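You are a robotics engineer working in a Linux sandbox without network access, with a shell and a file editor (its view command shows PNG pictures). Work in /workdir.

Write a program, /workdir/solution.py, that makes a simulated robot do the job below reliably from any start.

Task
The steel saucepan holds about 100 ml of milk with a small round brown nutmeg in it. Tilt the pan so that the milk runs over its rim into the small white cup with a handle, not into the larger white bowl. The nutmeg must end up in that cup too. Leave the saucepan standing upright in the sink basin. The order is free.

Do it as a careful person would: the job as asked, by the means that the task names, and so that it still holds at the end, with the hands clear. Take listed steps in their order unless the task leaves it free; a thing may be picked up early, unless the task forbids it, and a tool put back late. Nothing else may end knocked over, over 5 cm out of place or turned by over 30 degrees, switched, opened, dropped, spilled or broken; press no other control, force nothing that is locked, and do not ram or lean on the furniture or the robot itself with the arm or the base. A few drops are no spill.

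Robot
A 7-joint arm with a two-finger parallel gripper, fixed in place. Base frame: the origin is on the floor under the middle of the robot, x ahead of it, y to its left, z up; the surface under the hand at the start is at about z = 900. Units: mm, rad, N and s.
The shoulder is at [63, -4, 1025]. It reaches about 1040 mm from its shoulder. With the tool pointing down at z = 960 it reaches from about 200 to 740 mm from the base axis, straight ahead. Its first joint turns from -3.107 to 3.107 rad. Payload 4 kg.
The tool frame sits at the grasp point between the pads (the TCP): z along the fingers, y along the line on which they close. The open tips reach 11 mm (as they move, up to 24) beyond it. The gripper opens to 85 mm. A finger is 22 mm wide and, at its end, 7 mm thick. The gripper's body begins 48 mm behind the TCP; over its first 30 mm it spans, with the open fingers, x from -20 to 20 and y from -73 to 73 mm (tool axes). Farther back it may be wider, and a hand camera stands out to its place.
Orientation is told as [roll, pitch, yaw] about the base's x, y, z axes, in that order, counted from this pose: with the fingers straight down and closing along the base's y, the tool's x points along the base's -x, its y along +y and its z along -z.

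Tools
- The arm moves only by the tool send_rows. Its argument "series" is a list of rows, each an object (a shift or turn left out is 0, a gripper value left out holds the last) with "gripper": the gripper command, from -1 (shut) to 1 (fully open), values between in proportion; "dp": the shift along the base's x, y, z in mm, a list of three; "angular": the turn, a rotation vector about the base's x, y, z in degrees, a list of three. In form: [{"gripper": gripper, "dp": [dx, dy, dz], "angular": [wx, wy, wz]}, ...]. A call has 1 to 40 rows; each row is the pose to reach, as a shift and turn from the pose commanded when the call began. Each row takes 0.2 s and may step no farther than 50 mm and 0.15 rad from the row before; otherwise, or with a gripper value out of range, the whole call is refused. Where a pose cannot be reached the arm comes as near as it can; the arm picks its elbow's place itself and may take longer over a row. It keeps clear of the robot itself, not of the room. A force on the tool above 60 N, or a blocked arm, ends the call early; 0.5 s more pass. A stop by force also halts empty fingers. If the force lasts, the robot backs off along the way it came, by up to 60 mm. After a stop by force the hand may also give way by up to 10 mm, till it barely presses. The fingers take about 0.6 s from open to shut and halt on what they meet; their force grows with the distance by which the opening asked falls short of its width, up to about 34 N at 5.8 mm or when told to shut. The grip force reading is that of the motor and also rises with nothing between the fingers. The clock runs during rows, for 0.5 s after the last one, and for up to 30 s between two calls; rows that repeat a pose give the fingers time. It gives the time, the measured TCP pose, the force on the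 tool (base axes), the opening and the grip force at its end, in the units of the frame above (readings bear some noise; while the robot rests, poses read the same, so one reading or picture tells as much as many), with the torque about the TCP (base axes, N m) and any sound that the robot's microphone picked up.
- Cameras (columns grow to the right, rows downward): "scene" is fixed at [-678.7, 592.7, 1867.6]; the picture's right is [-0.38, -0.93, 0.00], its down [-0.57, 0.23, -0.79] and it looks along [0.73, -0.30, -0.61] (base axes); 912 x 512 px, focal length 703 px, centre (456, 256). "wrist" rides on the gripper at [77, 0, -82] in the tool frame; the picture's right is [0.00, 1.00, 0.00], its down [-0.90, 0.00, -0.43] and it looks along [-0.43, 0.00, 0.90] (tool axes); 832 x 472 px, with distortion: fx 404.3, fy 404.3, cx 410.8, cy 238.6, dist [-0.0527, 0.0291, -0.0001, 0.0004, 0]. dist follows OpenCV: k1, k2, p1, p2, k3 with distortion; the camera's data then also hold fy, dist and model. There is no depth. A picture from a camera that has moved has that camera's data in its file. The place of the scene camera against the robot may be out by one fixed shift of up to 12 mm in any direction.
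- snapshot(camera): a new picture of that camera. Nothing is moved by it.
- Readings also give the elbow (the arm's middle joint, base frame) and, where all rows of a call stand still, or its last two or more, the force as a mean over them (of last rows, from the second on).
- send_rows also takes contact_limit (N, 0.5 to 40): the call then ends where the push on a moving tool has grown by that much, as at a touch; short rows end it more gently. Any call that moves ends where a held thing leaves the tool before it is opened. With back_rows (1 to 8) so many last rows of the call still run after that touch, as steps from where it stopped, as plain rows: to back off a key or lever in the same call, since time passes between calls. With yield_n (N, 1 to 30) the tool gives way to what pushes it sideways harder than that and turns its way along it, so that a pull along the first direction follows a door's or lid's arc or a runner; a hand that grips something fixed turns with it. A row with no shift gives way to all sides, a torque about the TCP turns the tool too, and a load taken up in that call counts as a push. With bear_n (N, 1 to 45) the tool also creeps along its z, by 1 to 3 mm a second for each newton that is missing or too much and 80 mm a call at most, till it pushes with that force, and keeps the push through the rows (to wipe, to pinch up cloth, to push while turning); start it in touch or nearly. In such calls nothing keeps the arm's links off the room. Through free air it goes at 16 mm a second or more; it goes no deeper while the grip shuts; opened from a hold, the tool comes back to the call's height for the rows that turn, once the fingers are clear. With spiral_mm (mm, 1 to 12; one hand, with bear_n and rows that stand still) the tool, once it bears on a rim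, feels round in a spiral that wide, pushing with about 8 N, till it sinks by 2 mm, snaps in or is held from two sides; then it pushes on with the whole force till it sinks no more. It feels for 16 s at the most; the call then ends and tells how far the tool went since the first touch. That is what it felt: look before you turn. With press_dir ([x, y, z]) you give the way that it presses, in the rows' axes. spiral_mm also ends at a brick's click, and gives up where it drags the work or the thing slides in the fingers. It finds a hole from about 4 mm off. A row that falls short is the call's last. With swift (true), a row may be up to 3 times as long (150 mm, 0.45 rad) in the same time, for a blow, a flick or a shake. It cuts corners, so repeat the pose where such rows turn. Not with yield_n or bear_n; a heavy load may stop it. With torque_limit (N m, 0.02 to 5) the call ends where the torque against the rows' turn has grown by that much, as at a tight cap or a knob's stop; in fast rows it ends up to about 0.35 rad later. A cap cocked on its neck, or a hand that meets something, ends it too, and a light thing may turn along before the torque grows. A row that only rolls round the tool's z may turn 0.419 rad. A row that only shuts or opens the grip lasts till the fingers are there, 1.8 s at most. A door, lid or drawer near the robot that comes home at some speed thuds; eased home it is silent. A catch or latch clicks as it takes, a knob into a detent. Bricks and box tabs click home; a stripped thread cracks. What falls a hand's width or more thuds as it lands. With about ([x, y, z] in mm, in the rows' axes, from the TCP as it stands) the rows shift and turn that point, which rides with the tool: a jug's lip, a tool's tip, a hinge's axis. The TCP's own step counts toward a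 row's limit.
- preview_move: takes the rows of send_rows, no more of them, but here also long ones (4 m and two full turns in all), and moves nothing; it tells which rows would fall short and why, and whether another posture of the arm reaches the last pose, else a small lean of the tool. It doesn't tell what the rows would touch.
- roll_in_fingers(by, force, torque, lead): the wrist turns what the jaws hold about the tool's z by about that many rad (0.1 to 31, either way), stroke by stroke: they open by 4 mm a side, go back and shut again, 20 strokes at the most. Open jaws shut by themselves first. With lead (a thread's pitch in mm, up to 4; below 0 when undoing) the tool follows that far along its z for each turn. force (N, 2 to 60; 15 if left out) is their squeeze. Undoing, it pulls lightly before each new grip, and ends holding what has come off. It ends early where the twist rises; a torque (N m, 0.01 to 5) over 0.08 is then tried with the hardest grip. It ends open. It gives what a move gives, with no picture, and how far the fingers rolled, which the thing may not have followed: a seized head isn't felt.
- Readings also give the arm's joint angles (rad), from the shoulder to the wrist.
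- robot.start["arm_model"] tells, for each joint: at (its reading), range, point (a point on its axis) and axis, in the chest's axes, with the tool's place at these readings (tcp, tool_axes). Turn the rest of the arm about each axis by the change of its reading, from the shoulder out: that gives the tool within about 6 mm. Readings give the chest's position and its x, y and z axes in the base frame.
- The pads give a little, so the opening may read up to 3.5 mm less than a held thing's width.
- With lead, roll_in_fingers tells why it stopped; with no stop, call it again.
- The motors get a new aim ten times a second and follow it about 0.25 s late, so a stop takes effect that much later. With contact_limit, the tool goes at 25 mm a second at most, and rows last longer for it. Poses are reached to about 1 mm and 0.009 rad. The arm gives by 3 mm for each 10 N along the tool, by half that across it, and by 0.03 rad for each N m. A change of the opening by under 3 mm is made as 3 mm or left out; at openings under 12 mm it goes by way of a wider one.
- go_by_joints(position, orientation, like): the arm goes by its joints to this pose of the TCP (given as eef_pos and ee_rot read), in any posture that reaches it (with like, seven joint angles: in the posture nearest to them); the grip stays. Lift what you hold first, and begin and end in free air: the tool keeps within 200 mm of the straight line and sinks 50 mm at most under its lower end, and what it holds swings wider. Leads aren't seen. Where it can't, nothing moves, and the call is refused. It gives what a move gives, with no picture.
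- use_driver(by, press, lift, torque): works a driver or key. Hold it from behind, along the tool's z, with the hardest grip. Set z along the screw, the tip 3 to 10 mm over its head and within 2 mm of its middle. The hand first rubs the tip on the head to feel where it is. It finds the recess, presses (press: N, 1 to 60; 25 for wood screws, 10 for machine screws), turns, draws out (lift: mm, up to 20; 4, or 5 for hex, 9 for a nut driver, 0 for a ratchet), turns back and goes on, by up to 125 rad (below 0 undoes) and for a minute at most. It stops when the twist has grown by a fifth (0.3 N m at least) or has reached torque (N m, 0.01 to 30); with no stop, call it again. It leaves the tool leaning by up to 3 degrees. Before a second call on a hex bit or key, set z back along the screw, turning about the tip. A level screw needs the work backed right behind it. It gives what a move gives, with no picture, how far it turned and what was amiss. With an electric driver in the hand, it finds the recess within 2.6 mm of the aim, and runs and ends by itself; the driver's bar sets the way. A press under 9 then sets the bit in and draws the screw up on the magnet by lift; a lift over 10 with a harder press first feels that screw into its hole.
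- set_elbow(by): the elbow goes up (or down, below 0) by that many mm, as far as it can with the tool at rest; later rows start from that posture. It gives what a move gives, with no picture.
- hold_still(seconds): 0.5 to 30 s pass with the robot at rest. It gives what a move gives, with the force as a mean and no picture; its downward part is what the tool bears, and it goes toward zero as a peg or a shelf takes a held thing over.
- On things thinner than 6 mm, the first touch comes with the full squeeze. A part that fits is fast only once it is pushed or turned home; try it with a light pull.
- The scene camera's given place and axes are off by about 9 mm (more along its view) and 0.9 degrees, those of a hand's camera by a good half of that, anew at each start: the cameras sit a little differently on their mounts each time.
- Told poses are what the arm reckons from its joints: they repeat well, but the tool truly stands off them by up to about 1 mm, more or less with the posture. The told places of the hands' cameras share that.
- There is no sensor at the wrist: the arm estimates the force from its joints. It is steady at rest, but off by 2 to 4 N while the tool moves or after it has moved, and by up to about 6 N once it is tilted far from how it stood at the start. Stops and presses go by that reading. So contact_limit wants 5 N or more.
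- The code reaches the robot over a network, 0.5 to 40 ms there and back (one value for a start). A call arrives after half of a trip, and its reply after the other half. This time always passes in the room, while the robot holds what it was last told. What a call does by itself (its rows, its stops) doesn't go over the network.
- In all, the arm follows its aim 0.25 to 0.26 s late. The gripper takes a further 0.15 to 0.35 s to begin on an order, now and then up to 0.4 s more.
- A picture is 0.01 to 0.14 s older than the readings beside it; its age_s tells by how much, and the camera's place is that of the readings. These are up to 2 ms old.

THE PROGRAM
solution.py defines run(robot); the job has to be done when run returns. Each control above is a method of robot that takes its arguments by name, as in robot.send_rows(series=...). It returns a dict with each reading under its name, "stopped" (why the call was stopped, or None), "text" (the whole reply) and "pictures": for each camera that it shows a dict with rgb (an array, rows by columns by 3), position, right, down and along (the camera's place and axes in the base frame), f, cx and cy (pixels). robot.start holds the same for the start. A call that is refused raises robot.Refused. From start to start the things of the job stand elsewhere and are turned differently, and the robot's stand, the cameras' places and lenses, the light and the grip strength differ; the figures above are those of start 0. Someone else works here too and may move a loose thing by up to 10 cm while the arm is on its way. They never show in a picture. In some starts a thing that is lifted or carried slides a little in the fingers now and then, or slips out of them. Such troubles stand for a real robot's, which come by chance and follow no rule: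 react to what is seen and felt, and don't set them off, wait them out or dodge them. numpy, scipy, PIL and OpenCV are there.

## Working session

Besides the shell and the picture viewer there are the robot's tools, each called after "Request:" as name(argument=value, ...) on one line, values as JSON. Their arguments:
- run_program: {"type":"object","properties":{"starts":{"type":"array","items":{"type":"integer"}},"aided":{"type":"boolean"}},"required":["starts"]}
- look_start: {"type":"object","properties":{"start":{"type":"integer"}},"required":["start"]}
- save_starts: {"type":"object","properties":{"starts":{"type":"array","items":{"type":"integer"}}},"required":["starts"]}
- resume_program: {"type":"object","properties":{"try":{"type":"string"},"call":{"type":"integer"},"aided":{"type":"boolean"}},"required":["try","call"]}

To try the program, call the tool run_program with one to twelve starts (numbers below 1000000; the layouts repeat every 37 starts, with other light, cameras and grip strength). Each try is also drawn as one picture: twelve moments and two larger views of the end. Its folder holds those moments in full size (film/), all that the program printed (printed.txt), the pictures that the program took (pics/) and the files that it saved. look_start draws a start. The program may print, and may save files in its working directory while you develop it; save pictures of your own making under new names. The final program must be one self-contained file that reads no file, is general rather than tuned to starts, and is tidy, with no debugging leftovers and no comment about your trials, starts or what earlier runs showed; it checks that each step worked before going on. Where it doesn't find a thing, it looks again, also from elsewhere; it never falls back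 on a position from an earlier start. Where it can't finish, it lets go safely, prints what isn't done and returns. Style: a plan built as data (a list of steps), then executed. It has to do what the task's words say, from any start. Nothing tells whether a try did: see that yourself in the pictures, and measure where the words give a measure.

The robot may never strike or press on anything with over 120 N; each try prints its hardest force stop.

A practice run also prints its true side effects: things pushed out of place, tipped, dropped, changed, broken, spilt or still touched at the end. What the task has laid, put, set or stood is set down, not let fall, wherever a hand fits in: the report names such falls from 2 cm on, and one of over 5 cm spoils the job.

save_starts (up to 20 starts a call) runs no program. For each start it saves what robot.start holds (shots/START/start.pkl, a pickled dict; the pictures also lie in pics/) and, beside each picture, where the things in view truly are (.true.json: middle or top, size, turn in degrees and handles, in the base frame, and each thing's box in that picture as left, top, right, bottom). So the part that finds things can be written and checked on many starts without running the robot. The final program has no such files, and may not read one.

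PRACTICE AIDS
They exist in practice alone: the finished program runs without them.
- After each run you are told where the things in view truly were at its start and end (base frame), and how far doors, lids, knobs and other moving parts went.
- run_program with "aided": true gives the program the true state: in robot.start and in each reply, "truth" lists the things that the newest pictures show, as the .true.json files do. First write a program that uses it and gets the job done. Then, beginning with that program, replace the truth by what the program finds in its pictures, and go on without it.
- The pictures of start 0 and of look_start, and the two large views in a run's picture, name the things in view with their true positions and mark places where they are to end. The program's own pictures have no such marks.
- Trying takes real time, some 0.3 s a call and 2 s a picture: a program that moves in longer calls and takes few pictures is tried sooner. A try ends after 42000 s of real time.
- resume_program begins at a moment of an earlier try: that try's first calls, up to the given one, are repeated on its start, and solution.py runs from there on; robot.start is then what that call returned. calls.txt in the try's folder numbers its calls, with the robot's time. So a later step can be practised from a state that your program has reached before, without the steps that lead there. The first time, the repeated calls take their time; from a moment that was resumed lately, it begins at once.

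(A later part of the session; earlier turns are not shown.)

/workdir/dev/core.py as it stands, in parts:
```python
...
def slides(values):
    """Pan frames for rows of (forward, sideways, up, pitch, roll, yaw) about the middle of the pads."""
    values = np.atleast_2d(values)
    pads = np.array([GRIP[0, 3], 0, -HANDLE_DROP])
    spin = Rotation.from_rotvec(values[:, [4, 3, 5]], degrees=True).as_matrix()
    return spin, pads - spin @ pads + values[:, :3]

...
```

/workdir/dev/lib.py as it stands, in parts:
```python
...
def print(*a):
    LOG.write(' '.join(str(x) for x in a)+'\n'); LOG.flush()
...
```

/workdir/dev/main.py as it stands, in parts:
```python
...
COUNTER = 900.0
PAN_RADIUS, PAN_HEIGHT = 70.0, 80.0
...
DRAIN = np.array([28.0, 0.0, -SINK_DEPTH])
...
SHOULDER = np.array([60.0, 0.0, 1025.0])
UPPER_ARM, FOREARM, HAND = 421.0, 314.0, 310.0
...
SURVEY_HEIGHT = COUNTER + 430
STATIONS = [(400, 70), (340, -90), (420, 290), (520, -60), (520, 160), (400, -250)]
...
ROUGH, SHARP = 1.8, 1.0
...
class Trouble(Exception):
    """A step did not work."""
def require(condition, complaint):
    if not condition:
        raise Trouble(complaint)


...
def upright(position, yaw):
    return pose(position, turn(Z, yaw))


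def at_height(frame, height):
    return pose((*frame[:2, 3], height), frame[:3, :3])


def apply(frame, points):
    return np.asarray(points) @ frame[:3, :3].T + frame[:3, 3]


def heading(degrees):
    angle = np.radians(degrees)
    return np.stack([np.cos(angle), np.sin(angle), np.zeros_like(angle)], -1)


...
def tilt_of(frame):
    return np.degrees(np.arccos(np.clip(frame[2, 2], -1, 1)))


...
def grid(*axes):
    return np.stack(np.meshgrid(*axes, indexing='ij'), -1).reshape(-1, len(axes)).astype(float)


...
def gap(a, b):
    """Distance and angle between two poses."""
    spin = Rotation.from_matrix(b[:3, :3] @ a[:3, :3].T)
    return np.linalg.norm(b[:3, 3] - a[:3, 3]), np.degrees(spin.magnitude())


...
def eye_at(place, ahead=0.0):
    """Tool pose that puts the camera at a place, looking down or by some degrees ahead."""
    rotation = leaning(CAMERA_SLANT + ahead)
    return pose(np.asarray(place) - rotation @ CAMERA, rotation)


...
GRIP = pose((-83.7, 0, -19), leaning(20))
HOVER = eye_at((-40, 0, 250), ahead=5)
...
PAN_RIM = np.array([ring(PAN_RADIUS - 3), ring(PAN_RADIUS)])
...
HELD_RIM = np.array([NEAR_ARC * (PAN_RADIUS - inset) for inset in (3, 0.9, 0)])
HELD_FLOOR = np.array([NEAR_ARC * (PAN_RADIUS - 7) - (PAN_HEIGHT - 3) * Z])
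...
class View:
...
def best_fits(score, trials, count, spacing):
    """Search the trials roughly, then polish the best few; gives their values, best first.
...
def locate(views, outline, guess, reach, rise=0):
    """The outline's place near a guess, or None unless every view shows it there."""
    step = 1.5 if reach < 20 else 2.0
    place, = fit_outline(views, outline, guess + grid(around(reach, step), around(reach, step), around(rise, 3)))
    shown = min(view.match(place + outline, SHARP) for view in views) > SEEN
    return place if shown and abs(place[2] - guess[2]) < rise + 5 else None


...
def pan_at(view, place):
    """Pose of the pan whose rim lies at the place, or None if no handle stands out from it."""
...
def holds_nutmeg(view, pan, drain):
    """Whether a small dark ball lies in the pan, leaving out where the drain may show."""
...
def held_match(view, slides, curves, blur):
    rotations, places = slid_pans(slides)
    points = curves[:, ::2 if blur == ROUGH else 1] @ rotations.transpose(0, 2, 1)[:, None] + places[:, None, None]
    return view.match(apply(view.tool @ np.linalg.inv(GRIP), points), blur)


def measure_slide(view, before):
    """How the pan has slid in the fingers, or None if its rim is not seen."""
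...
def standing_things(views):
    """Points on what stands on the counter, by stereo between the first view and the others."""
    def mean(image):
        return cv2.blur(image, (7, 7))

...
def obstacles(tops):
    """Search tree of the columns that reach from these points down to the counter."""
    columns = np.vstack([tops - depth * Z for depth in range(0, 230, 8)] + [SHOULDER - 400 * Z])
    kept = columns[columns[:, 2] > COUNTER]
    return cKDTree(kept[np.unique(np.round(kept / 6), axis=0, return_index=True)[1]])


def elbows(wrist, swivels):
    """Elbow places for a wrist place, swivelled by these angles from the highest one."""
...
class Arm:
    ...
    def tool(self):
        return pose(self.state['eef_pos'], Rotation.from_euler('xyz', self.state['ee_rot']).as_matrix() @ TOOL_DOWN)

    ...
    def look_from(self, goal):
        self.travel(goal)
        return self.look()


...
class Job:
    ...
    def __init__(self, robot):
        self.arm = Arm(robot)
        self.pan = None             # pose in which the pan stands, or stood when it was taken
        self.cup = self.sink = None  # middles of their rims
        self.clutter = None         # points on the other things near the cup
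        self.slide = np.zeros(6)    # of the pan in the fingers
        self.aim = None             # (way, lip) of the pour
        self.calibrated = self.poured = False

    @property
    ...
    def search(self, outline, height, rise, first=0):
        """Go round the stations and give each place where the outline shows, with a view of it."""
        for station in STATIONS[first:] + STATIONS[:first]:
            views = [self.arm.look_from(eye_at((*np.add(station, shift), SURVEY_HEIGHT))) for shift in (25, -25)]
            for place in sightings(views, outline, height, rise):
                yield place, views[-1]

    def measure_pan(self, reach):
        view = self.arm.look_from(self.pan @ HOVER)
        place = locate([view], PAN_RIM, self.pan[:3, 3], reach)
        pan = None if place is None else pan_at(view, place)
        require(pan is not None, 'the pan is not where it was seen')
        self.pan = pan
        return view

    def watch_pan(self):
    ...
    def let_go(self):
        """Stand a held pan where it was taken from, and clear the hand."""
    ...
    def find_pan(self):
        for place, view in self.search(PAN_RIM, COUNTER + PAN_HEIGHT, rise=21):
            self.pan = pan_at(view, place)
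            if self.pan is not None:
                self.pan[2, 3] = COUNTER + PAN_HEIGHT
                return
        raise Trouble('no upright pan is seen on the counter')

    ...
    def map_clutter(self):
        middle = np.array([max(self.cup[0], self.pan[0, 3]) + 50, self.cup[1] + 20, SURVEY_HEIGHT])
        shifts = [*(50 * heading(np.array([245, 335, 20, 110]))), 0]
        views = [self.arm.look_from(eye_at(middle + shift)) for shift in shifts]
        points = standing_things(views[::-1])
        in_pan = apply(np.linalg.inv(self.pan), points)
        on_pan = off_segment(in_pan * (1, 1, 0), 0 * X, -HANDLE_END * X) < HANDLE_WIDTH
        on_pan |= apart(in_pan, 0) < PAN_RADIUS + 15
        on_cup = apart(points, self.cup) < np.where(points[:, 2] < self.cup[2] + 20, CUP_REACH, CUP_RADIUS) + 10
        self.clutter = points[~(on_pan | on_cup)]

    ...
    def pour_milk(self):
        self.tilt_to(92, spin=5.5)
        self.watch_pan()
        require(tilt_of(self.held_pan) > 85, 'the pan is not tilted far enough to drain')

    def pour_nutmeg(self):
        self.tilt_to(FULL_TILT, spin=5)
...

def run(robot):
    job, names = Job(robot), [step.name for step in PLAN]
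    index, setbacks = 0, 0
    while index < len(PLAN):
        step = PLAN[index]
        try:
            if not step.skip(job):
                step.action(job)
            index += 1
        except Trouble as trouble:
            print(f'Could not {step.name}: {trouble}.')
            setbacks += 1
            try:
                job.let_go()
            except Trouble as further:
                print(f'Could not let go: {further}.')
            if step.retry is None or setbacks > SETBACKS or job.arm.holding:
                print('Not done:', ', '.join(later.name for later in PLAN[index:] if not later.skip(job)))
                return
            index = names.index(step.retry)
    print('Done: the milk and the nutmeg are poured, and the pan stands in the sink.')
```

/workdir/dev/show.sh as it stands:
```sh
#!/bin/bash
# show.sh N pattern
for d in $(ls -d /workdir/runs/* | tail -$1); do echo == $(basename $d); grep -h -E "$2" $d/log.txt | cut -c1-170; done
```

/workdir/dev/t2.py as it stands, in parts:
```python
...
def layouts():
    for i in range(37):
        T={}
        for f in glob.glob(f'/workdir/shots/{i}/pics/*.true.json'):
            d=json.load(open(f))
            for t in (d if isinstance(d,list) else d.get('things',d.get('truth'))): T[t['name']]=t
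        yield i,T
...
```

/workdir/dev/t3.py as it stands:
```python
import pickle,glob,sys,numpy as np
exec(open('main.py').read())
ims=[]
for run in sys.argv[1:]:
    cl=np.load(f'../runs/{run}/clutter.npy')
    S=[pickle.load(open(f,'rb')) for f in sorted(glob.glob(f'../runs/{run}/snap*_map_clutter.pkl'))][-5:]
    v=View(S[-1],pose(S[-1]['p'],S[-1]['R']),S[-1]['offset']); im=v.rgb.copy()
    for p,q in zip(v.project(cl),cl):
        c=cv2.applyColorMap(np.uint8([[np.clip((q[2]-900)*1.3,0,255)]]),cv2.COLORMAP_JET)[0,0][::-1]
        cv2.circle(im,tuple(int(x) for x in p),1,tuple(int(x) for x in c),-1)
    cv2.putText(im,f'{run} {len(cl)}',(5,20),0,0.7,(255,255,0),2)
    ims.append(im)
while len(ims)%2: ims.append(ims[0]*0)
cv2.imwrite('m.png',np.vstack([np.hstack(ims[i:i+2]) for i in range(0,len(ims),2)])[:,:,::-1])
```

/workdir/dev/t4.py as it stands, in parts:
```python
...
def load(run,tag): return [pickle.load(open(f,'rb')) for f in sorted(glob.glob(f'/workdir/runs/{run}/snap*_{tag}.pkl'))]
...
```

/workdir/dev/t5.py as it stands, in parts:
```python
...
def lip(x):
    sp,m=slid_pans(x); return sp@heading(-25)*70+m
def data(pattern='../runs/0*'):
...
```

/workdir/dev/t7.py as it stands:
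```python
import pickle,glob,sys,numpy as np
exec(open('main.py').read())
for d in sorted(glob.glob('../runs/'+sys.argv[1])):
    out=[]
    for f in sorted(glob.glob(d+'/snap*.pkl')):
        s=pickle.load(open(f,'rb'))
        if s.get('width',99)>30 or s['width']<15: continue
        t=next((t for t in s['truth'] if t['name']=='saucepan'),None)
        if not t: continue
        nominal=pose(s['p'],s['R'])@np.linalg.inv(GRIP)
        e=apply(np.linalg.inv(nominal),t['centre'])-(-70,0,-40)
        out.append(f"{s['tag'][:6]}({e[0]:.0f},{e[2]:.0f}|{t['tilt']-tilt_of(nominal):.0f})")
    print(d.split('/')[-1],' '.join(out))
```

```bash
cd /workdir/dev; cat > t10.py <<'EOF'
exec(open('t2.py').read().split("if __name__")[0])
room=obstacles(np.zeros((0,3)))
def rm(tool):
    wrist=apply(tool,-HAND*Z); span=np.linalg.norm(wrist-SHOULDER); j=elbows(wrist,(0,))
    return round(span), round(np.degrees(np.arccos(np.clip(((wrist-j)@tool[:3,2]).max()/FOREARM,-1,1))))
for st in STATIONS: print(st,[rm(eye_at((*np.add(st,s),SURVEY_HEIGHT))) for s in (25,-25)])
W={}
def note(k,r): W.setdefault(k,[]).append(r)
for i,T in layouts():
    px,py=T['saucepan']['centre'][:2]; t=T['cup']; cup=np.array(t['centre'])*[1,1,0]+[0,0,971]-15.5*heading(t['yaw'])
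    pan=upright((px+70,py,980),0)
    for sh in 50*heading(np.array([245,335,20,110])):
        note('st1',rm(eye_at(np.array([max(cup[0],px+70)+50,cup[1]+20,SURVEY_HEIGHT])+sh)))
        for dx in (0,-30):
          for h in (0,-30): note(f'st2 {dx} {h}',rm(eye_at(np.array([max(cup[0],px+70)+dx,cup[1]-280,SURVEY_HEIGHT+h])+sh)))
    note('cup',rm(eye_at(cup+260*Z))); note('cuphigh',rm(at_height(eye_at(cup+260*Z),1223)))
    for y in (0,60,-60,45,-45): note(f'hover{y}',rm(pan@upright((0,0,0),y)@HOVER)); note(f'hoverhigh{y}',rm(at_height(pan@upright((0,0,0),y)@HOVER,1223)))
    note('bowl',rm(at_height(upright((px+200,py-410,970),0)@HOVER,1223)))
    note('sink',rm(upright((px+141,py+418,812),70)@HOVER))
for k,v in W.items(): print(k,np.min(v,0),np.max(v,0))
EOF
python3 t10.py
```

```text
(400, 70) [(525, 79), (502, 81)]
(340, -90) [(501, 82), (499, 90)]
(420, 290) [(612, 87), (571, 86)]
(520, -60) [(575, 75), (554, 76)]
(520, 160) [(603, 79), (564, 78)]
(400, -250) [(564, 83), (571, 88)]
st1 [507  75] [630  82]
st2 0 0 [524  79] [699  99]
st2 0 -30 [497  74] [679  93]
st2 -30 0 [518  80] [687 100]
st2 -30 -30 [491  74] [667  94]
cup [385  57] [492  73]
cuphigh [483  75] [572  89]
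hover0 [395  57] [469  71]
hoverhigh0 [491  74] [552  87]
hover60 [414  62] [474  76]
hoverhigh60 [506  79] [556  93]
hover-60 [524  92] [632 102]
hoverhigh-60 [600 109] [696 120]
hover45 [394  54] [448  68]
hoverhigh45 [490  72] [534  85]
hover-45 [487  84] [587  94]
hoverhigh-45 [568 100] [656 111]
bowl [544  72] [629  80]
sink [496  29] [628  44]
```

```bash
cd /workdir/dev; python3 - <<'EOF'
s=open('main.py').read()
def rep(a,b):
    global s
    assert s.count(a)==1,(s.count(a),a)
    s=s.replace(a,b)
rep("""        self.calibrated = self.poured = False
""","""        self.calibrated = self.drained = self.poured = False
""")
rep("""        view = self.arm.look_from(self.pan @ HOVER)
        place = locate([view], PAN_RIM, self.pan[:3, 3], reach)
        pan = None if place is None else pan_at(view, place)
        require(pan is not None, 'the pan is not where it was seen')
        self.pan = pan
        return view
""","""        \"\"\"Look at the pan from over its handle, and once more if that points elsewhere than was thought.\"\"\"
        for _ in range(3):
            view = self.arm.look_from(self.pan @ HOVER)
            place = locate([view], PAN_RIM, self.pan[:3, 3], reach)
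            pan = None if place is None else pan_at(view, place)
            require(pan is not None, 'the pan is not where it was seen')
            before, self.pan = self.pan, pan
            if gap(before, pan)[1] < 10:
                return view
        raise Trouble('the views of the handle disagree')

    def scan(self, x, y):
        shifts = [*(50 * heading(np.array([245, 335, 20, 110]))), 0]
        views = [self.arm.look_from(eye_at(np.array([x, y, SURVEY_HEIGHT]) + shift)) for shift in shifts]
        return standing_things(views[::-1])
""")
rep("""        for place, view in self.search(PAN_RIM, COUNTER + PAN_HEIGHT, rise=21):
            self.pan = pan_at(view, place)
            if self.pan is not None:
                self.pan[2, 3] = COUNTER + PAN_HEIGHT
                return
        raise""","""        for place, _ in self.search(PAN_RIM, COUNTER + PAN_HEIGHT, rise=21):
            for yaw in (0, -45, 45):
                view = self.arm.look_from(upright(place, yaw) @ HOVER)
                rim = locate([view], PAN_RIM, place, 18, rise=15)
                if rim is None:
                    break
                pan = pan_at(view, rim)
                if pan is not None:
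                    self.pan = at_height(pan, COUNTER + PAN_HEIGHT)
                    self.poured = self.drained and not holds_nutmeg(view, pan, self.sink + DRAIN)
                    return
        raise""")
rep("""        middle = np.array([max(self.cup[0], self.pan[0, 3]) + 50, self.cup[1] + 20, SURVEY_HEIGHT])
        shifts = [*(50 * heading(np.array([245, 335, 20, 110]))), 0]
        views = [self.arm.look_from(eye_at(middle + shift)) for shift in shifts]
        points = standing_things(views[::-1])
""","""        \"\"\"Scan beyond the cup, where the hand goes as it pours, and then round the cup.\"\"\"
        x, y, beyond = max(self.cup[0], self.pan[0, 3]), self.cup[1], np.sign(self.cup[1] - self.pan[1, 3])
        points = np.vstack([self.scan(x, y + 280 * beyond), self.scan(x + 50, y - 20 * beyond)])
""")
rep("""'the pan is not tilted far enough to drain')
""","""'the pan is not tilted far enough to drain')
        self.drained = True
""")
rep("""            try:
                job.let_go()
            except Trouble as further:
                print(f'Could not let go: {further}.')
""","""            back_off(job)
""")
rep("""def run(robot):
""","""def back_off(job):
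    for _ in range(3):
        try:
            return job.let_go()
        except Trouble as trouble:
            print(f'Could not let go: {trouble}.')


def run(robot):
""")
open('main.py','w').write(s)
t=open('t3.py').read()
t=t.replace("for run in sys.argv[1:]:","for run,k in [(r,k) for r in sys.argv[1:] for k in (-1,-6)]:").replace("[-5:]\n","\n").replace("S[-1]","S[k]")
open('t3.py','w').write(t)
EOF
cat main.py hook.py > ../solution.py
```

```text
(no output)
```

Request:
run_program(starts=[66,34,19,56,41,8], aided=true)

```text
start 66: the program ran to its end; ended at 156 s after 89 calls; force stops 0; side effects: none; picture: runs/013_start66/film.png
truly, at the start (base frame, mm): saucepan middle [300.0, 130.0, 940.0], turned -180.0 degrees; cup middle [442.0, -47.0, 935.0], turned 153.0 degrees; sink bowl inside top [440.0, 490.0, 732.0], turned -90.0 degrees; nutmeg middle [371.0, 130.0, 913.0], turned -90.0 degrees; soap dispenser pump middle [540.0, -10.0, 1058.0], slid to -0.0 (shut 0.0, open 13.0); lid middle [600.0, 90.0, 984.0], turned -90.0 degrees; soap dispenser middle [540.0, -20.0, 968.0], turned -90.0 degrees; honey jar middle [600.0, 90.0, 944.0], turned -90.0 degrees; sponge middle [600.0, 200.0, 916.0]
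truly, at the end (base frame, mm): saucepan middle [418.0, 482.0, 772.0], turned -110.0 degrees; cup middle [442.0, -47.0, 935.0], turned 153.0 degrees; sink bowl inside top [440.0, 490.0, 732.0], turned -90.0 degrees; soap dispenser pump middle [540.0, -10.0, 1058.0], slid to -0.0 (shut 0.0, open 13.0); soap dispenser middle [540.0, -20.0, 968.0], turned -90.0 degrees; lid middle [600.0, 90.0, 984.0], turned -90.0 degrees; bowl middle [500.0, -271.0, 949.0], turned -90.0 degrees; honey jar middle [600.0, 90.0, 944.0], turned -90.0 degrees; cutlery drawer middle [373.0, -84.0, 767.0], slid to 0.0 (shut 0.0, open 343.0); glass middle [485.0, -370.0, 964.0], turned -90.0 degrees; sponge middle [600.0, 200.0, 916.0]; draining tray middle [560.0, -355.0, 917.0], turned -90.0 degrees; glass middle [615.0, -370.0, 964.0], turned -90.0 degrees; glass middle [485.0, -455.0, 964.0], turned -90.0 degrees
truly, parts that move: soap dispenser pump slides from 0 (shut) to 13 (open) mm: -0 at the start, -0 to -0 on the way, -0 at the end; tap spout turns from 0 (shut) to 60 (open) degrees: 0 at the start, 0 to 0 on the way, 0 at the end; cutlery drawer slides from 0 (shut) to 343 (open) mm: 0 at the start, 0 to 0 on the way, 0 at the end; tap lever turns from 0 (shut) to 40 (open) degrees: 0 at the start, 0 to 0 on the way, 0 at the end; paper roll turns from 0 (shut) to 360 (open) degrees: 0 at the start, 0 to 0 on the way, 0 at the end; left sink door turns from 0 (shut) to 100 (open) degrees: 0 at the start, 0 to 0 on the way, 0 at the end; right sink door turns from 0 (shut) to 100 (open) degrees: 0 at the start, 0 to 0 on the way, 0 at the end
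Done: the milk and the nutmeg are poured, and the pan stands in the sink.

start 34: the program ran to its end; ended at 164 s after 95 calls; force stops 0; side effects: none; picture: runs/013_start34/film.png
truly, at the start (base frame, mm): saucepan middle [300.0, 230.0, 940.0], turned 180.0 degrees; cup middle [422.0, -5.0, 935.0], turned 8.0 degrees; sink bowl inside top [440.0, 590.0, 732.0], turned -90.0 degrees; nutmeg middle [372.0, 230.0, 913.0], turned -90.0 degrees; soap dispenser pump middle [540.0, 90.0, 1058.0], slid to -0.0 (shut 0.0, open 13.0); soap dispenser middle [540.0, 80.0, 968.0], turned -90.0 degrees; bowl middle [500.0, -171.0, 949.0], turned -90.0 degrees; lid middle [600.0, 190.0, 984.0], turned -90.0 degrees; honey jar middle [600.0, 190.0, 944.0], turned -90.0 degrees; glass middle [485.0, -270.0, 964.0], turned -90.0 degrees
truly, at the end (base frame, mm): saucepan middle [413.0, 583.0, 772.0], turned -111.0 degrees; cup middle [422.0, -5.0, 935.0], turned 8.0 degrees; nutmeg middle [374.0, -39.0, 909.0], turned -148.0 degrees; soap dispenser pump middle [540.0, 90.0, 1058.0], slid to -0.0 (shut 0.0, open 13.0); soap dispenser middle [540.0, 80.0, 968.0], turned -90.0 degrees; bowl middle [500.0, -171.0, 949.0], turned -90.0 degrees; lid middle [600.0, 190.0, 984.0], turned -90.0 degrees; glass middle [485.0, -270.0, 964.0], turned -90.0 degrees; honey jar middle [600.0, 190.0, 944.0], turned -90.0 degrees; cutlery drawer middle [373.0, 16.0, 767.0], slid to 0.0 (shut 0.0, open 343.0); draining tray middle [560.0, -255.0, 917.0], turned -90.0 degrees; glass middle [615.0, -270.0, 964.0], turned -90.0 degrees; glass middle [485.0, -355.0, 964.0], turned -90.0 degrees; sponge middle [600.0, 300.0, 916.0]
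truly, parts that move: soap dispenser pump slides from 0 (shut) to 13 (open) mm: -0 at the start, -0 to -0 on the way, -0 at the end; cutlery drawer slides from 0 (shut) to 343 (open) mm: 0 at the start, 0 to 0 on the way, 0 at the end; tap spout turns from 0 (shut) to 60 (open) degrees: 0 at the start, 0 to 0 on the way, 0 at the end; tap lever turns from 0 (shut) to 40 (open) degrees: 0 at the start, 0 to 0 on the way, 0 at the end; hob power key slides from 0 (shut) to 2 (open) mm: -0 at the start, -0 to -0 on the way, -0 at the end; second drawer slides from 0 (shut) to 343 (open) mm: 0 at the start, 0 to 0 on the way, 0 at the end; paper roll turns from 0 (shut) to 360 (open) degrees: 0 at the start, 0 to 0 on the way, 0 at the end; left sink door turns from 0 (shut) to 100 (open) degrees: 0 at the start, 0 to 0 on the way, 0 at the end
Done: the milk and the nutmeg are poured, and the pan stands in the sink.

start 19: the program ran to its end; ended at 166 s after 92 calls; force stops 0; side effects: none; picture: runs/013_start19/film.png
truly, at the start (base frame, mm): saucepan middle [300.0, 180.0, 940.0], turned 180.0 degrees; cup middle [435.0, -61.0, 935.0], turned -171.0 degrees; sink bowl inside top [440.0, 540.0, 732.0], turned -90.0 degrees; nutmeg middle [372.0, 180.0, 913.0], turned -90.0 degrees; soap dispenser pump middle [540.0, 40.0, 1058.0], slid to -0.0 (shut 0.0, open 13.0); bowl middle [500.0, -221.0, 949.0], turned -90.0 degrees; soap dispenser middle [540.0, 30.0, 968.0], turned -90.0 degrees; glass middle [485.0, -320.0, 964.0], turned -90.0 degrees; lid middle [600.0, 140.0, 984.0], turned -90.0 degrees; draining tray middle [560.0, -305.0, 917.0], turned -90.0 degrees; glass middle [485.0, -405.0, 964.0], turned -90.0 degrees;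 honey jar middle [600.0, 140.0, 944.0], turned -90.0 degrees
truly, at the end (base frame, mm): saucepan middle [418.0, 537.0, 772.0], turned -110.0 degrees; cup middle [435.0, -61.0, 935.0], turned -171.0 degrees; sink bowl inside top [440.0, 540.0, 732.0], turned -90.0 degrees; soap dispenser pump middle [540.0, 40.0, 1058.0], slid to -0.0 (shut 0.0, open 13.0); soap dispenser middle [540.0, 30.0, 968.0], turned -90.0 degrees; bowl middle [500.0, -221.0, 949.0], turned -90.0 degrees; lid middle [600.0, 140.0, 984.0], turned -90.0 degrees; glass middle [485.0, -320.0, 964.0], turned -90.0 degrees; honey jar middle [600.0, 140.0, 944.0], turned -90.0 degrees; draining tray middle [560.0, -305.0, 917.0], turned -90.0 degrees; glass middle [615.0, -320.0, 964.0], turned -90.0 degrees; glass middle [485.0, -405.0, 964.0], turned -90.0 degrees; sponge middle [600.0, 250.0, 916.0]; glass middle [615.0, -405.0, 964.0], turned -90.0 degrees
truly, parts that move: soap dispenser pump slides from 0 (shut) to 13 (open) mm: -0 at the start, -0 to -0 on the way, -0 at the end; tap spout turns from 0 (shut) to 60 (open) degrees: 0 at the start, 0 to 0 on the way, 0 at the end; tap lever turns from 0 (shut) to 40 (open) degrees: 0 at the start, 0 to 0 on the way, 0 at the end
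Done: the milk and the nutmeg are poured, and the pan stands in the sink.

start 56: the program ran to its end; ended at 156 s after 90 calls; force stops 0; side effects: none; picture: runs/013_start56/film.png
truly, at the start (base frame, mm): saucepan middle [300.0, 180.0, 940.0], turned 180.0 degrees; cup middle [435.0, -61.0, 935.0], turned -171.0 degrees; sink bowl inside top [440.0, 540.0, 732.0], turned -90.0 degrees; nutmeg middle [372.0, 180.0, 913.0], turned -90.0 degrees; soap dispenser pump middle [540.0, 40.0, 1058.0], slid to -0.0 (shut 0.0, open 13.0); bowl middle [500.0, -221.0, 949.0], turned -90.0 degrees; glass middle [485.0, -320.0, 964.0], turned -90.0 degrees; soap dispenser middle [540.0, 30.0, 968.0], turned -90.0 degrees; glass middle [485.0, -405.0, 964.0], turned -90.0 degrees; draining tray middle [560.0, -305.0, 917.0], turned -90.0 degrees; glass middle [615.0, -320.0, 964.0], turned -90.0 degrees; lid middle [600.0, 140.0, 984.0], turned -90.0 degrees; glass middle [615.0, -405.0, 964.0], turned -90.0 degrees; honey jar middle [600.0, 140.0, 944.0], turned -90.0 degrees
truly, at the end (base frame, mm): saucepan middle [417.0, 536.0, 772.0], turned -109.0 degrees; cup middle [435.0, -61.0, 935.0], turned -171.0 degrees; sink bowl inside top [440.0, 540.0, 732.0], turned -90.0 degrees; soap dispenser pump middle [540.0, 40.0, 1058.0], slid to -0.0 (shut 0.0, open 13.0); soap dispenser middle [540.0, 30.0, 969.0], turned -90.0 degrees; bowl middle [500.0, -221.0, 949.0], turned -90.0 degrees; lid middle [600.0, 140.0, 984.0], turned -90.0 degrees; glass middle [485.0, -320.0, 964.0], turned -90.0 degrees; honey jar middle [600.0, 140.0, 944.0], turned -90.0 degrees; draining tray middle [560.0, -305.0, 917.0], turned -90.0 degrees; glass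 middle [615.0, -320.0, 964.0], turned -90.0 degrees; glass middle [485.0, -405.0, 964.0], turned -90.0 degrees; sponge middle [600.0, 250.0, 916.0]; glass middle [615.0, -405.0, 964.0], turned -90.0 degrees
truly, parts that move: soap dispenser pump slides from 0 (shut) to 13 (open) mm: -0 at the start, -0 to -0 on the way, -0 at the end; tap spout turns from 0 (shut) to 60 (open) degrees: 0 at the start, 0 to 0 on the way, 0 at the end; tap lever turns from 0 (shut) to 40 (open) degrees: 0 at the start, 0 to 0 on the way, 0 at the end; hob minus key slides from 0 (shut) to 2 (open) mm: -0 at the start, -0 to -0 on the way, -0 at the end; paper roll turns from 0 (shut) to 360 (open) degrees: 0 at the start, 0 to 0 on the way, 0 at the end
Done: the milk and the nutmeg are poured, and the pan stands in the sink.

start 41: the program ran to its end; ended at 158 s after 89 calls; force stops 0; side effects: none; picture: runs/013_start41/film.png
truly, at the start (base frame, mm): saucepan middle [350.0, 130.0, 940.0], turned 180.0 degrees; cup middle [476.0, -127.0, 935.0], turned -2.0 degrees; sink bowl inside top [490.0, 490.0, 732.0], turned -90.0 degrees; nutmeg middle [421.0, 130.0, 913.0], turned -90.0 degrees; soap dispenser pump middle [590.0, -10.0, 1058.0], slid to -0.0 (shut 0.0, open 13.0); lid middle [650.0, 90.0, 984.0], turned -90.0 degrees; soap dispenser middle [590.0, -20.0, 968.0], turned -90.0 degrees; honey jar middle [650.0, 90.0, 944.0], turned -90.0 degrees; sponge middle [650.0, 200.0, 916.0]; tap spout middle [647.0, 490.0, 1174.0], turned to 0.0 degrees (shut 0.0, open 60.0)
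truly, at the end (base frame, mm): saucepan middle [469.0, 487.0, 772.0], turned -111.0 degrees; cup middle [476.0, -127.0, 935.0], turned -2.0 degrees; sink bowl inside top [490.0, 490.0, 732.0], turned -90.0 degrees; soap dispenser pump middle [590.0, -10.0, 1058.0], slid to -0.0 (shut 0.0, open 13.0); bowl middle [550.0, -271.0, 949.0], turned -90.0 degrees; soap dispenser middle [590.0, -20.0, 969.0], turned -90.0 degrees; glass middle [535.0, -370.0, 964.0], turned -90.0 degrees; lid middle [650.0, 90.0, 984.0], turned -90.0 degrees; honey jar middle [650.0, 90.0, 944.0], turned -90.0 degrees; draining tray middle [610.0, -355.0, 917.0], turned -90.0 degrees; glass middle [665.0, -370.0, 964.0], turned -90.0 degrees; glass middle [535.0, -455.0, 964.0], turned -90.0 degrees; glass middle [665.0, -455.0, 964.0], turned -90.0 degrees; sponge middle [650.0, 200.0, 916.0]
truly, parts that move: soap dispenser pump slides from 0 (shut) to 13 (open) mm: -0 at the start, -0 to -0 on the way, -0 at the end; tap spout turns from 0 (shut) to 60 (open) degrees: 0 at the start, 0 to 0 on the way, 0 at the end; tap lever turns from 0 (shut) to 40 (open) degrees: 0 at the start, 0 to 0 on the way, 0 at the end; hob power key slides from 0 (shut) to 2 (open) mm: -0 at the start, -0 to -0 on the way, -0 at the end; hob minus key slides from 0 (shut) to 2 (open) mm: -0 at the start, -0 to -0 on the way, -0 at the end; hob plus key slides from 0 (shut) to 2 (open) mm: -0 at the start, -0 to -0 on the way, -0 at the end
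Done: the milk and the nutmeg are poured, and the pan stands in the sink.

start 8: the program ran to its end; ended at 157 s after 89 calls; force stops 0; side effects: none; picture: runs/013_start8/film.png
truly, at the start (base frame, mm): saucepan middle [400.0, 180.0, 940.0], turned 180.0 degrees; cup middle [525.0, -43.0, 935.0], turned 148.0 degrees; sink bowl inside top [540.0, 540.0, 732.0], turned -90.0 degrees; nutmeg middle [472.0, 180.0, 913.0], turned -90.0 degrees; soap dispenser pump middle [640.0, 40.0, 1058.0], slid to -0.0 (shut 0.0, open 13.0); bowl middle [600.0, -221.0, 949.0], turned -90.0 degrees; soap dispenser middle [640.0, 30.0, 968.0], turned -90.0 degrees; glass middle [585.0, -320.0, 964.0], turned -90.0 degrees; lid middle [700.0, 140.0, 984.0], turned -90.0 degrees; honey jar middle [700.0, 140.0, 944.0], turned -90.0 degrees; draining tray middle [660.0, -305.0, 917.0], turned -90.0 degrees; glass middle [585.0, -405.0, 964.0], turned -90.0 degrees
truly, at the end (base frame, mm): saucepan middle [524.0, 528.0, 772.0], turned -110.0 degrees; cup middle [525.0, -43.0, 935.0], turned 148.0 degrees; sink bowl inside top [540.0, 540.0, 732.0], turned -90.0 degrees; soap dispenser pump middle [640.0, 40.0, 1058.0], slid to -0.0 (shut 0.0, open 13.0); soap dispenser middle [640.0, 30.0, 968.0], turned -90.0 degrees; bowl middle [600.0, -221.0, 949.0], turned -90.0 degrees; lid middle [700.0, 140.0, 984.0], turned -90.0 degrees; glass middle [585.0, -320.0, 964.0], turned -90.0 degrees; honey jar middle [700.0, 140.0, 944.0], turned -90.0 degrees; draining tray middle [660.0, -305.0, 917.0], turned -90.0 degrees; glass middle [715.0, -320.0, 964.0], turned -90.0 degrees; glass middle [585.0, -405.0, 964.0], turned -90.0 degrees; sponge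 middle [700.0, 250.0, 916.0]; glass middle [715.0, -405.0, 964.0], turned -90.0 degrees
truly, parts that move: soap dispenser pump slides from 0 (shut) to 13 (open) mm: -0 at the start, -0 to -0 on the way, -0 at the end; tap spout turns from 0 (shut) to 60 (open) degrees: 0 at the start, 0 to 0 on the way, 0 at the end; tap lever turns from 0 (shut) to 40 (open) degrees: 0 at the start, 0 to 0 on the way, 0 at the end
Done: the milk and the nutmeg are poured, and the pan stands in the sink.
```

```bash
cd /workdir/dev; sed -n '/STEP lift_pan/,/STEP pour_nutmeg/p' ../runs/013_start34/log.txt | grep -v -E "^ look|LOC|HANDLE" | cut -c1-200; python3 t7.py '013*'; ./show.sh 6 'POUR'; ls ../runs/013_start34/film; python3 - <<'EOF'
import pickle,glob,numpy as np,cv2
fs=sorted(glob.glob('../runs/013_start34/snap*.pkl'))
S=[pickle.load(open(f,'rb')) for f in fs]
for f,s in zip(fs,S):
    n=[t for t in s['truth'] if t['name']=='nutmeg']
    if s['tag'] in('aim_pan','pour_milk','pour_nutmeg','check_milk'): print(f[-28:],n and n[0]['centre'])
sel=[s for s in S if s['tag'] in('pour_milk','pour_nutmeg','check_milk')]
ims=[s['rgb'] for s in sel][:4]
cv2.imwrite('m.png',np.vstack([np.hstack(ims[:2]),np.hstack(ims[2:4])])[:,:,::-1])
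EOF
```

```text
STEP lift_pan 84.0 cpu 0.92 offset [1.0, 1.9, -2.9] cuperr [-0.4, -2.3]
ROUTE via [396.0, 183.0, 1022.0] 15 to [419.0, 138.0, 1022.0] 30 [86.0, 203.0, 99.0, 27.0, 126.0] 0.04
  st 87.8 rows12 [347.1, 96.2, 1002.0] [0.003, 0.351, -2.617] F [-2.1, 0.3, -3.8] w 21.7 q [1.707, 0.675, 2.316, 2.265, -0.838, 1.328, 1.422] el [40.0, 266.9, 1349.9] 
  st 88.9 ('by', 78.60397391689753) [346.6, 96.2, 1002.8] [0.0, 0.349, -2.614] F [-1.3, -0.6, -5.0] w 21.7 q [1.84, 0.571, 2.311, 2.262, -0.773, 1.203, 1.309] el [14.1, 227.0, 1376.0] 
ELBOW 78.6 time: 88.9 eef_pos: [346.6, 96.2, 1002.8] ee_rot: [0.0, 0.349, -2.614] ft_force: [-1.3, -0.6, -5.0] wrist_torque: [0.04, 0.15, 0.0] gripper_width: 21.7 grasp_fo
SLIDE check_cup [0.4, 0.4, -0.1, 0.1, 0.0, 0.2] 0.7
STEP check_cup 88.9 cpu 0.86 offset [1.0, 1.9, -2.9] cuperr [-0.2, -1.2]
POUR [-95.0, -15.0] [190.0, 74.0, 30.0, 27.0, 97.0] 1.0
ROUTE via [419.0, 139.0, 1013.0] -25 to [419.0, 139.0, 1005.0] -80 [86.0, 125.0, 101.0, 27.0, 109.0] 0.07
  st 96.2 rows25 [404.4, 221.9, 986.1] [-0.005, 0.346, 1.745] F [-1.3, -0.3, -4.4] w 21.7 q [1.524, 1.176, 1.944, 1.604, -0.82, 1.747, -1.086] el [92.0, 390.1, 1181.0] 
  st 99.7 ('by', 217.3754543660566) [404.2, 221.9, 986.1] [-0.003, 0.346, 1.747] F [-1.2, 0.0, -4.1] w 21.7 q [1.527, 1.169, 1.936, 1.604, -0.813, 1.738, -1.091] el [90.9, 389.0, 1184.2] 
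ELBOW 217.38 time: 99.7 eef_pos: [404.2, 221.9, 986.1] ee_rot: [-0.003, 0.346, 1.747] ft_force: [-1.2, 0.0, -4.1] wrist_torque: [0.38, -0.09, 0.15] gripper_width: 21.7 grasp
SLIDE aim_pan [1.6, 0.2, 1.6, 1.7, -0.3, -1.0] 0.69
  st 104.0 rows17 [397.8, 153.4, 1097.9] [-0.213, -0.377, 1.763] F [-1.7, -0.5, -6.0] w 21.7 q [1.412, 0.581, 2.054, 1.836, -0.915, 1.747, -0.757] el [111.9, 230.9, 1372.9] 
  st 106.0 ('by', 62.969494411030155) [397.7, 153.3, 1097.8] [-0.212, -0.374, 1.761] F [-0.9, -3.7, -7.7] w 21.7 q [1.658, 0.318, 1.967, 1.836, -0.726, 1.463, -1.0] el [62.0, 138.0, 1423.0] 
ELBOW 62.97 time: 106.0 eef_pos: [397.7, 153.3, 1097.8] ee_rot: [-0.212, -0.374, 1.761] ft_force: [-0.9, -3.7, -7.7] wrist_torque: [0.54, -0.04, -0.2] gripper_width: 21.7 g
SLIDE aim_pan [3.5, 0.0, 0.7, 5.6, 0.0, -1.0] 0.69
  st 108.6 rows8 [393.0, 101.6, 1123.6] [-0.255, -0.48, 1.772] F [-1.8, -0.9, -5.5] w 21.7 q [1.731, 0.178, 2.157, 1.824, -0.684, 1.513, -0.92] el [62.1, 81.0, 1438.0] 
SLIDE aim_pan [3.6, -0.1, 1.3, 5.6, 0.2, -1.0] 0.65
STEP aim_pan 108.6 cpu 2.73 offset [1.0, 1.9, -2.9] cuperr [-0.2, -1.2]
  st 116.7 rows36 [386.5, 19.9, 1132.3] [-0.625, -1.079, 2.049] F [-3.9, -1.1, -7.3] w 21.7 q [1.649, -0.372, 2.265, 1.923, -0.766, 1.562, -0.646] el [87.0, -145.8, 1419.0] 
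SLIDE pour_milk [3.5, -0.1, 0.4, 5.0, 0.3, -0.9] 0.75
STEP pour_milk 116.7 cpu 0.44 offset [1.0, 1.9, -2.9] cuperr [-0.2, -1.2]
  st 124.2 rows33 [380.0, -57.4, 1119.8] [-2.1, -1.299, -2.824] F [-6.0, -1.0, -7.8] w 21.7 q [1.656, -0.866, 2.372, 1.888, -0.78, 1.682, -0.534] el [102.9, -315.0, 1301.0] 
SLIDE pour_nutmeg [4.0, -0.0, 1.0, -3.3, 0.2, -1.2] 0.76
  st 131.5 rows32 [403.7, 226.1, 984.9] [0.005, 0.295, 1.775] F [-0.1, 1.1, 0.0] w 21.7 q [1.536, 0.709, 1.354, 1.616, -0.403, 1.377, -1.524] el [80.1, 278.1, 1340.0] 
  st 133.4 ('by', 61.12586480163213) [403.8, 225.8, 984.8] [0.005, 0.292, 1.775] F [-0.2, -1.1, -1.3] w 21.7 q [1.267, 0.471, 0.761, 1.609, -0.049, 1.285, -1.897] el [125.1, 184.1, 1397.9] 
ELBOW 61.13 time: 133.4 eef_pos: [403.8, 225.8, 984.8] ee_rot: [0.005, 0.292, 1.775] ft_force: [-0.2, -1.1, -1.3] wrist_torque: [0.2, -0.18, 0.06] gripper_width: 21.7 grasp
SLIDE pour_nutmeg [8.9, -0.1, -2.3, 5.1, 0.3, -1.0] 0.71
STEP pour_nutmeg 133.4 cpu 0.94 offset [1.0, 1.9, -2.9] cuperr [-0.2, -1.2]
013_start19 grip_p(-0,-0|-0) lift_p(0,-0|-0) lift_p(1,-1|0) check_(-0,-1|-1) aim_pa(-0,-0|0) aim_pa(-0,-0|0) aim_pa(1,-0|0) pour_m(-0,-0|0) pour_n(-0,0|0) pour_n(-0,-0|0) stand_(-0,-0|0) stand_(-0,-1|-0)
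013_start34 grip_p(-0,-0|-0) lift_p(-0,-0|-0) lift_p(-0,-0|0) check_(0,0|-0) aim_pa(-0,-0|1) aim_pa(-1,-1|5) aim_pa(-1,-1|4) pour_m(-0,-1|4) pour_n(5,0|-4) pour_n(4,-4|5) stand_(4,-4|5) stand_(-6,-12|21)
013_start41 grip_p(0,-0|-0) lift_p(0,-0|-0) lift_p(0,-1|-0) check_(0,-0|-0) aim_pa(-0,0|0) aim_pa(-0,-1|0) aim_pa(-0,0|-0) pour_m(-0,-0|-0) pour_n(-0,-1|-0) pour_n(0,-0|-0) stand_(0,1|-0) stand_(-0,-0|0)
013_start56 grip_p(0,-0|-0) lift_p(-0,-0|-0) lift_p(0,-2|2) check_(1,-2|-3) aim_pa(-0,-3|-2) aim_pa(-0,-2|3) aim_pa(0,-2|3) pour_m(1,-2|3) pour_n(2,-2|1) pour_n(2,-2|2) stand_(2,-2|2) stand_(2,-2|-1)
013_start66 grip_p(0,-0|-0) lift_p(0,-0|-0) lift_p(0,0|-0) check_(-0,0|0) aim_pa(0,0|-0) aim_pa(-0,0|1) aim_pa(0,-0|-0) pour_m(-0,-0|0) pour_n(0,0|0) pour_n(-0,1|1) stand_(1,1|1) stand_(0,-0|-0)
013_start8 grip_p(1,-0|-0) lift_p(1,-1|-0) lift_p(1,0|-0) check_(1,-1|2) aim_pa(0,-1|-2) aim_pa(1,-2|3) aim_pa(0,-3|3) pour_m(0,-3|3) pour_n(-0,-3|2) pour_n(-0,-5|-4) stand_(-0,-5|-4) stand_(-1,-6|-9)
== 013_start19
POUR [-90.0, -15.0] [199.0, 45.0, 24.0, 8.0, 98.0] 1.28
== 013_start34
POUR [-95.0, -15.0] [190.0, 74.0, 30.0, 27.0, 97.0] 1.0
== 013_start41
POUR [-96.0, -15.0] [162.0, 32.0, 23.0, 21.0, 98.0] 1.08
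== 013_start56
POUR [-86.0, -30.0] [196.0, 49.0, 22.0, 13.0, 91.0] 1.13
== 013_start66
POUR [-85.0, -30.0] [197.0, 48.0, 16.0, 3.0, 84.0] 1.14
== 013_start8
POUR [-85.0, -60.0] [162.0, 81.0, 44.0, 24.0, 34.0] 1.16
00_0s.png
01_17s.png
02_30s.png
03_42s.png
04_55s.png
05_68s.png
06_82s.png
07_96s.png
08_117s.png
09_132s.png
10_151s.png
11_164s.png
3_start34/snap28_aim_pan.pkl [421.0, 139.0, 937.0]
3_start34/snap29_aim_pan.pkl [415.0, 97.0, 965.0]
3_start34/snap30_aim_pan.pkl [413.0, 60.0, 986.0]
start34/snap31_pour_milk.pkl [406.0, 66.0, 995.0]
art34/snap32_pour_nutmeg.pkl [374.0, -39.0, 909.0]
art34/snap33_pour_nutmeg.pkl [374.0, -39.0, 909.0]
tart34/snap37_check_milk.pkl [374.0, -39.0, 909.0]
```

View /workdir/dev/m.png

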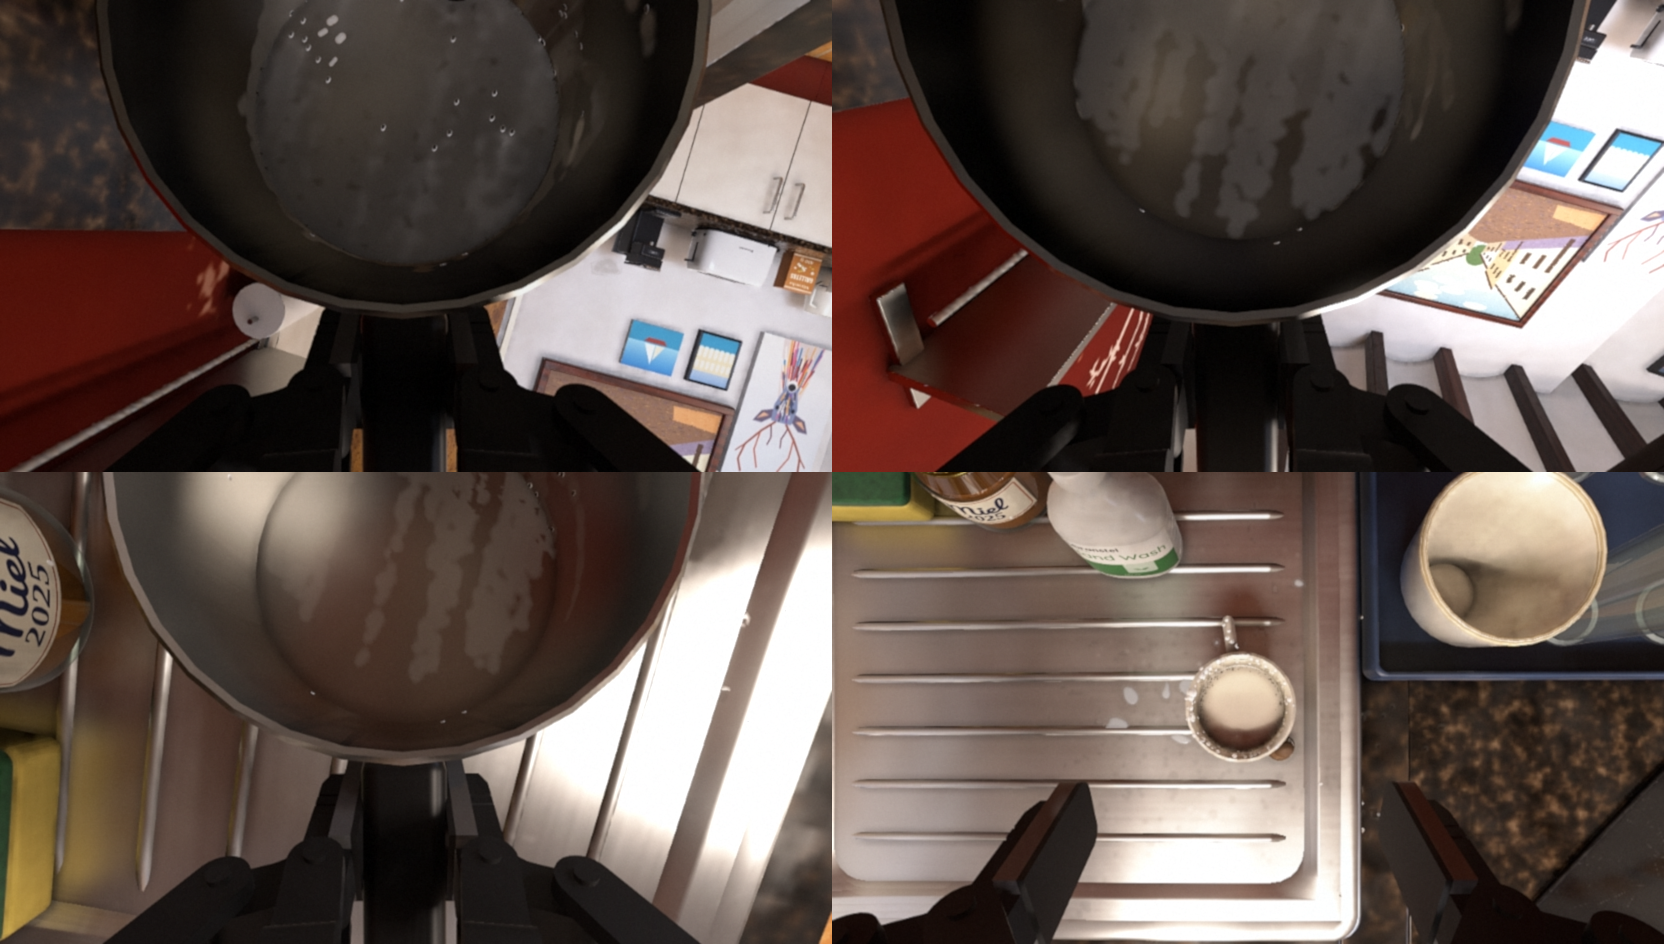

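```bash
cd /workdir/dev; cat > t11.py <<'EOF'
import pickle,glob,sys,time,numpy as np
exec(open('t5.py').read().split("def variant")[0])
D=[]
for r,seq in data():
    prev=np.zeros(6); keep=[]
    for tag,v,t in seq:
        if t is not None: keep.append((tag,v,t,tilt_of(v.tool@np.linalg.inv(GRIP))))
    D.append((r,keep))
def make(wp=.015,sag=.005,lo=-16,wb=.4,n=5,ups=6):
    def f(view,before,tilt):
        def score(slides,blur):
            change=(((slides-before)/(5,0.5,4,10,0.7,1))**2).sum(1); askew=((slides[:,[1,4,5]]/(0.5,0.7,1))**2).sum(1)
            up=(np.maximum(slides[:,[2,3]]*(1,-1)-np.maximum(before[[2,3]]*(1,-1),0)-0.5,0)**2)
            up=up.sum(1) if tilt<70 else up[:,0]*sag/0.005
            return held_match(view,slides,HELD_RIM,blur)+wb*held_match(view,slides,HELD_FLOOR,ROUGH)-wp*np.log1p(change)-.002*askew-.005*up
        trials=grid(np.arange(-4,17),[0],np.arange(-21,ups,1.5),np.arange(lo,37,2),[0],[0]); trials=trials[np.abs(trials[:,0]-0.3*np.maximum(trials[:,3],0))<9]
        return best_fits(score,np.vstack([trials,before+.1]),n,3)[0]
    return f
for kw in eval(sys.argv[1]):
    f=(lambda v,b,t: measure_slide(v,b)) if kw is None else make(**kw); E=[]; bad=[]; t0=time.time(); n=0
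    for r,seq in D:
        prev=np.zeros(6)
        for tag,v,t,tilt in seq:
            x=f(v,prev,tilt); n+=1
            if x is None: print('none',r,tag); continue
            prev=x; e=lip(prev)-lip(t); E.append(np.r_[e,tilt])
            if np.linalg.norm(e)>5.5: bad.append((r,tag,round(tilt),e.round().astype(int).tolist()))
    E=np.array(E); H=E[E[:,3]>80]; print(kw,len(E),len(H),'all',E.mean(0)[:3].round(1),E.std(0)[:3].round(1),'high',H.mean(0)[:3].round(1),H.std(0)[:3].round(1),round((time.time()-t0)/n,2),'s',bad,flush=True)
EOF
timeout 560 python3 t11.py "[None,dict(),dict(sag=0)]"
```

```text
None 130 63 all [0.4 0.4 0.7] [1.1 2.1 2.1] high [0.3 0.4 0.6] [1.  2.3 2. ] 0.36 s [('009_start27', 't45', 40, [-1, 4, 5]), ('009_start6', 't92', 90, [1, -1, -6]), ('010_start4', 'aim_pan', 42, [1, 3, 5])]
{} 130 63 all [0.4 0.4 0.6] [1.1 2.  2.1] high [0.3 0.4 0.5] [1.  2.2 2. ] 0.42 s [('009_start27', 't45', 40, [-1, 4, 5]), ('009_start6', 't92', 90, [1, -1, -6]), ('010_start4', 'aim_pan', 42, [1, 3, 5])]
{'sag': 0} 130 63 all [0.4 0.4 0.6] [1.1 2.1 2.1] high [0.3 0.4 0.4] [0.9 2.3 2. ] 0.46 s [('009_start27', 't45', 40, [-1, 4, 5]), ('009_start6', 't92', 90, [1, -1, -6]), ('009_start6', 't118', 118, [1, -4, -5]), ('010_start4', 'aim_pan', 42, [1, 3, 5])]
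```

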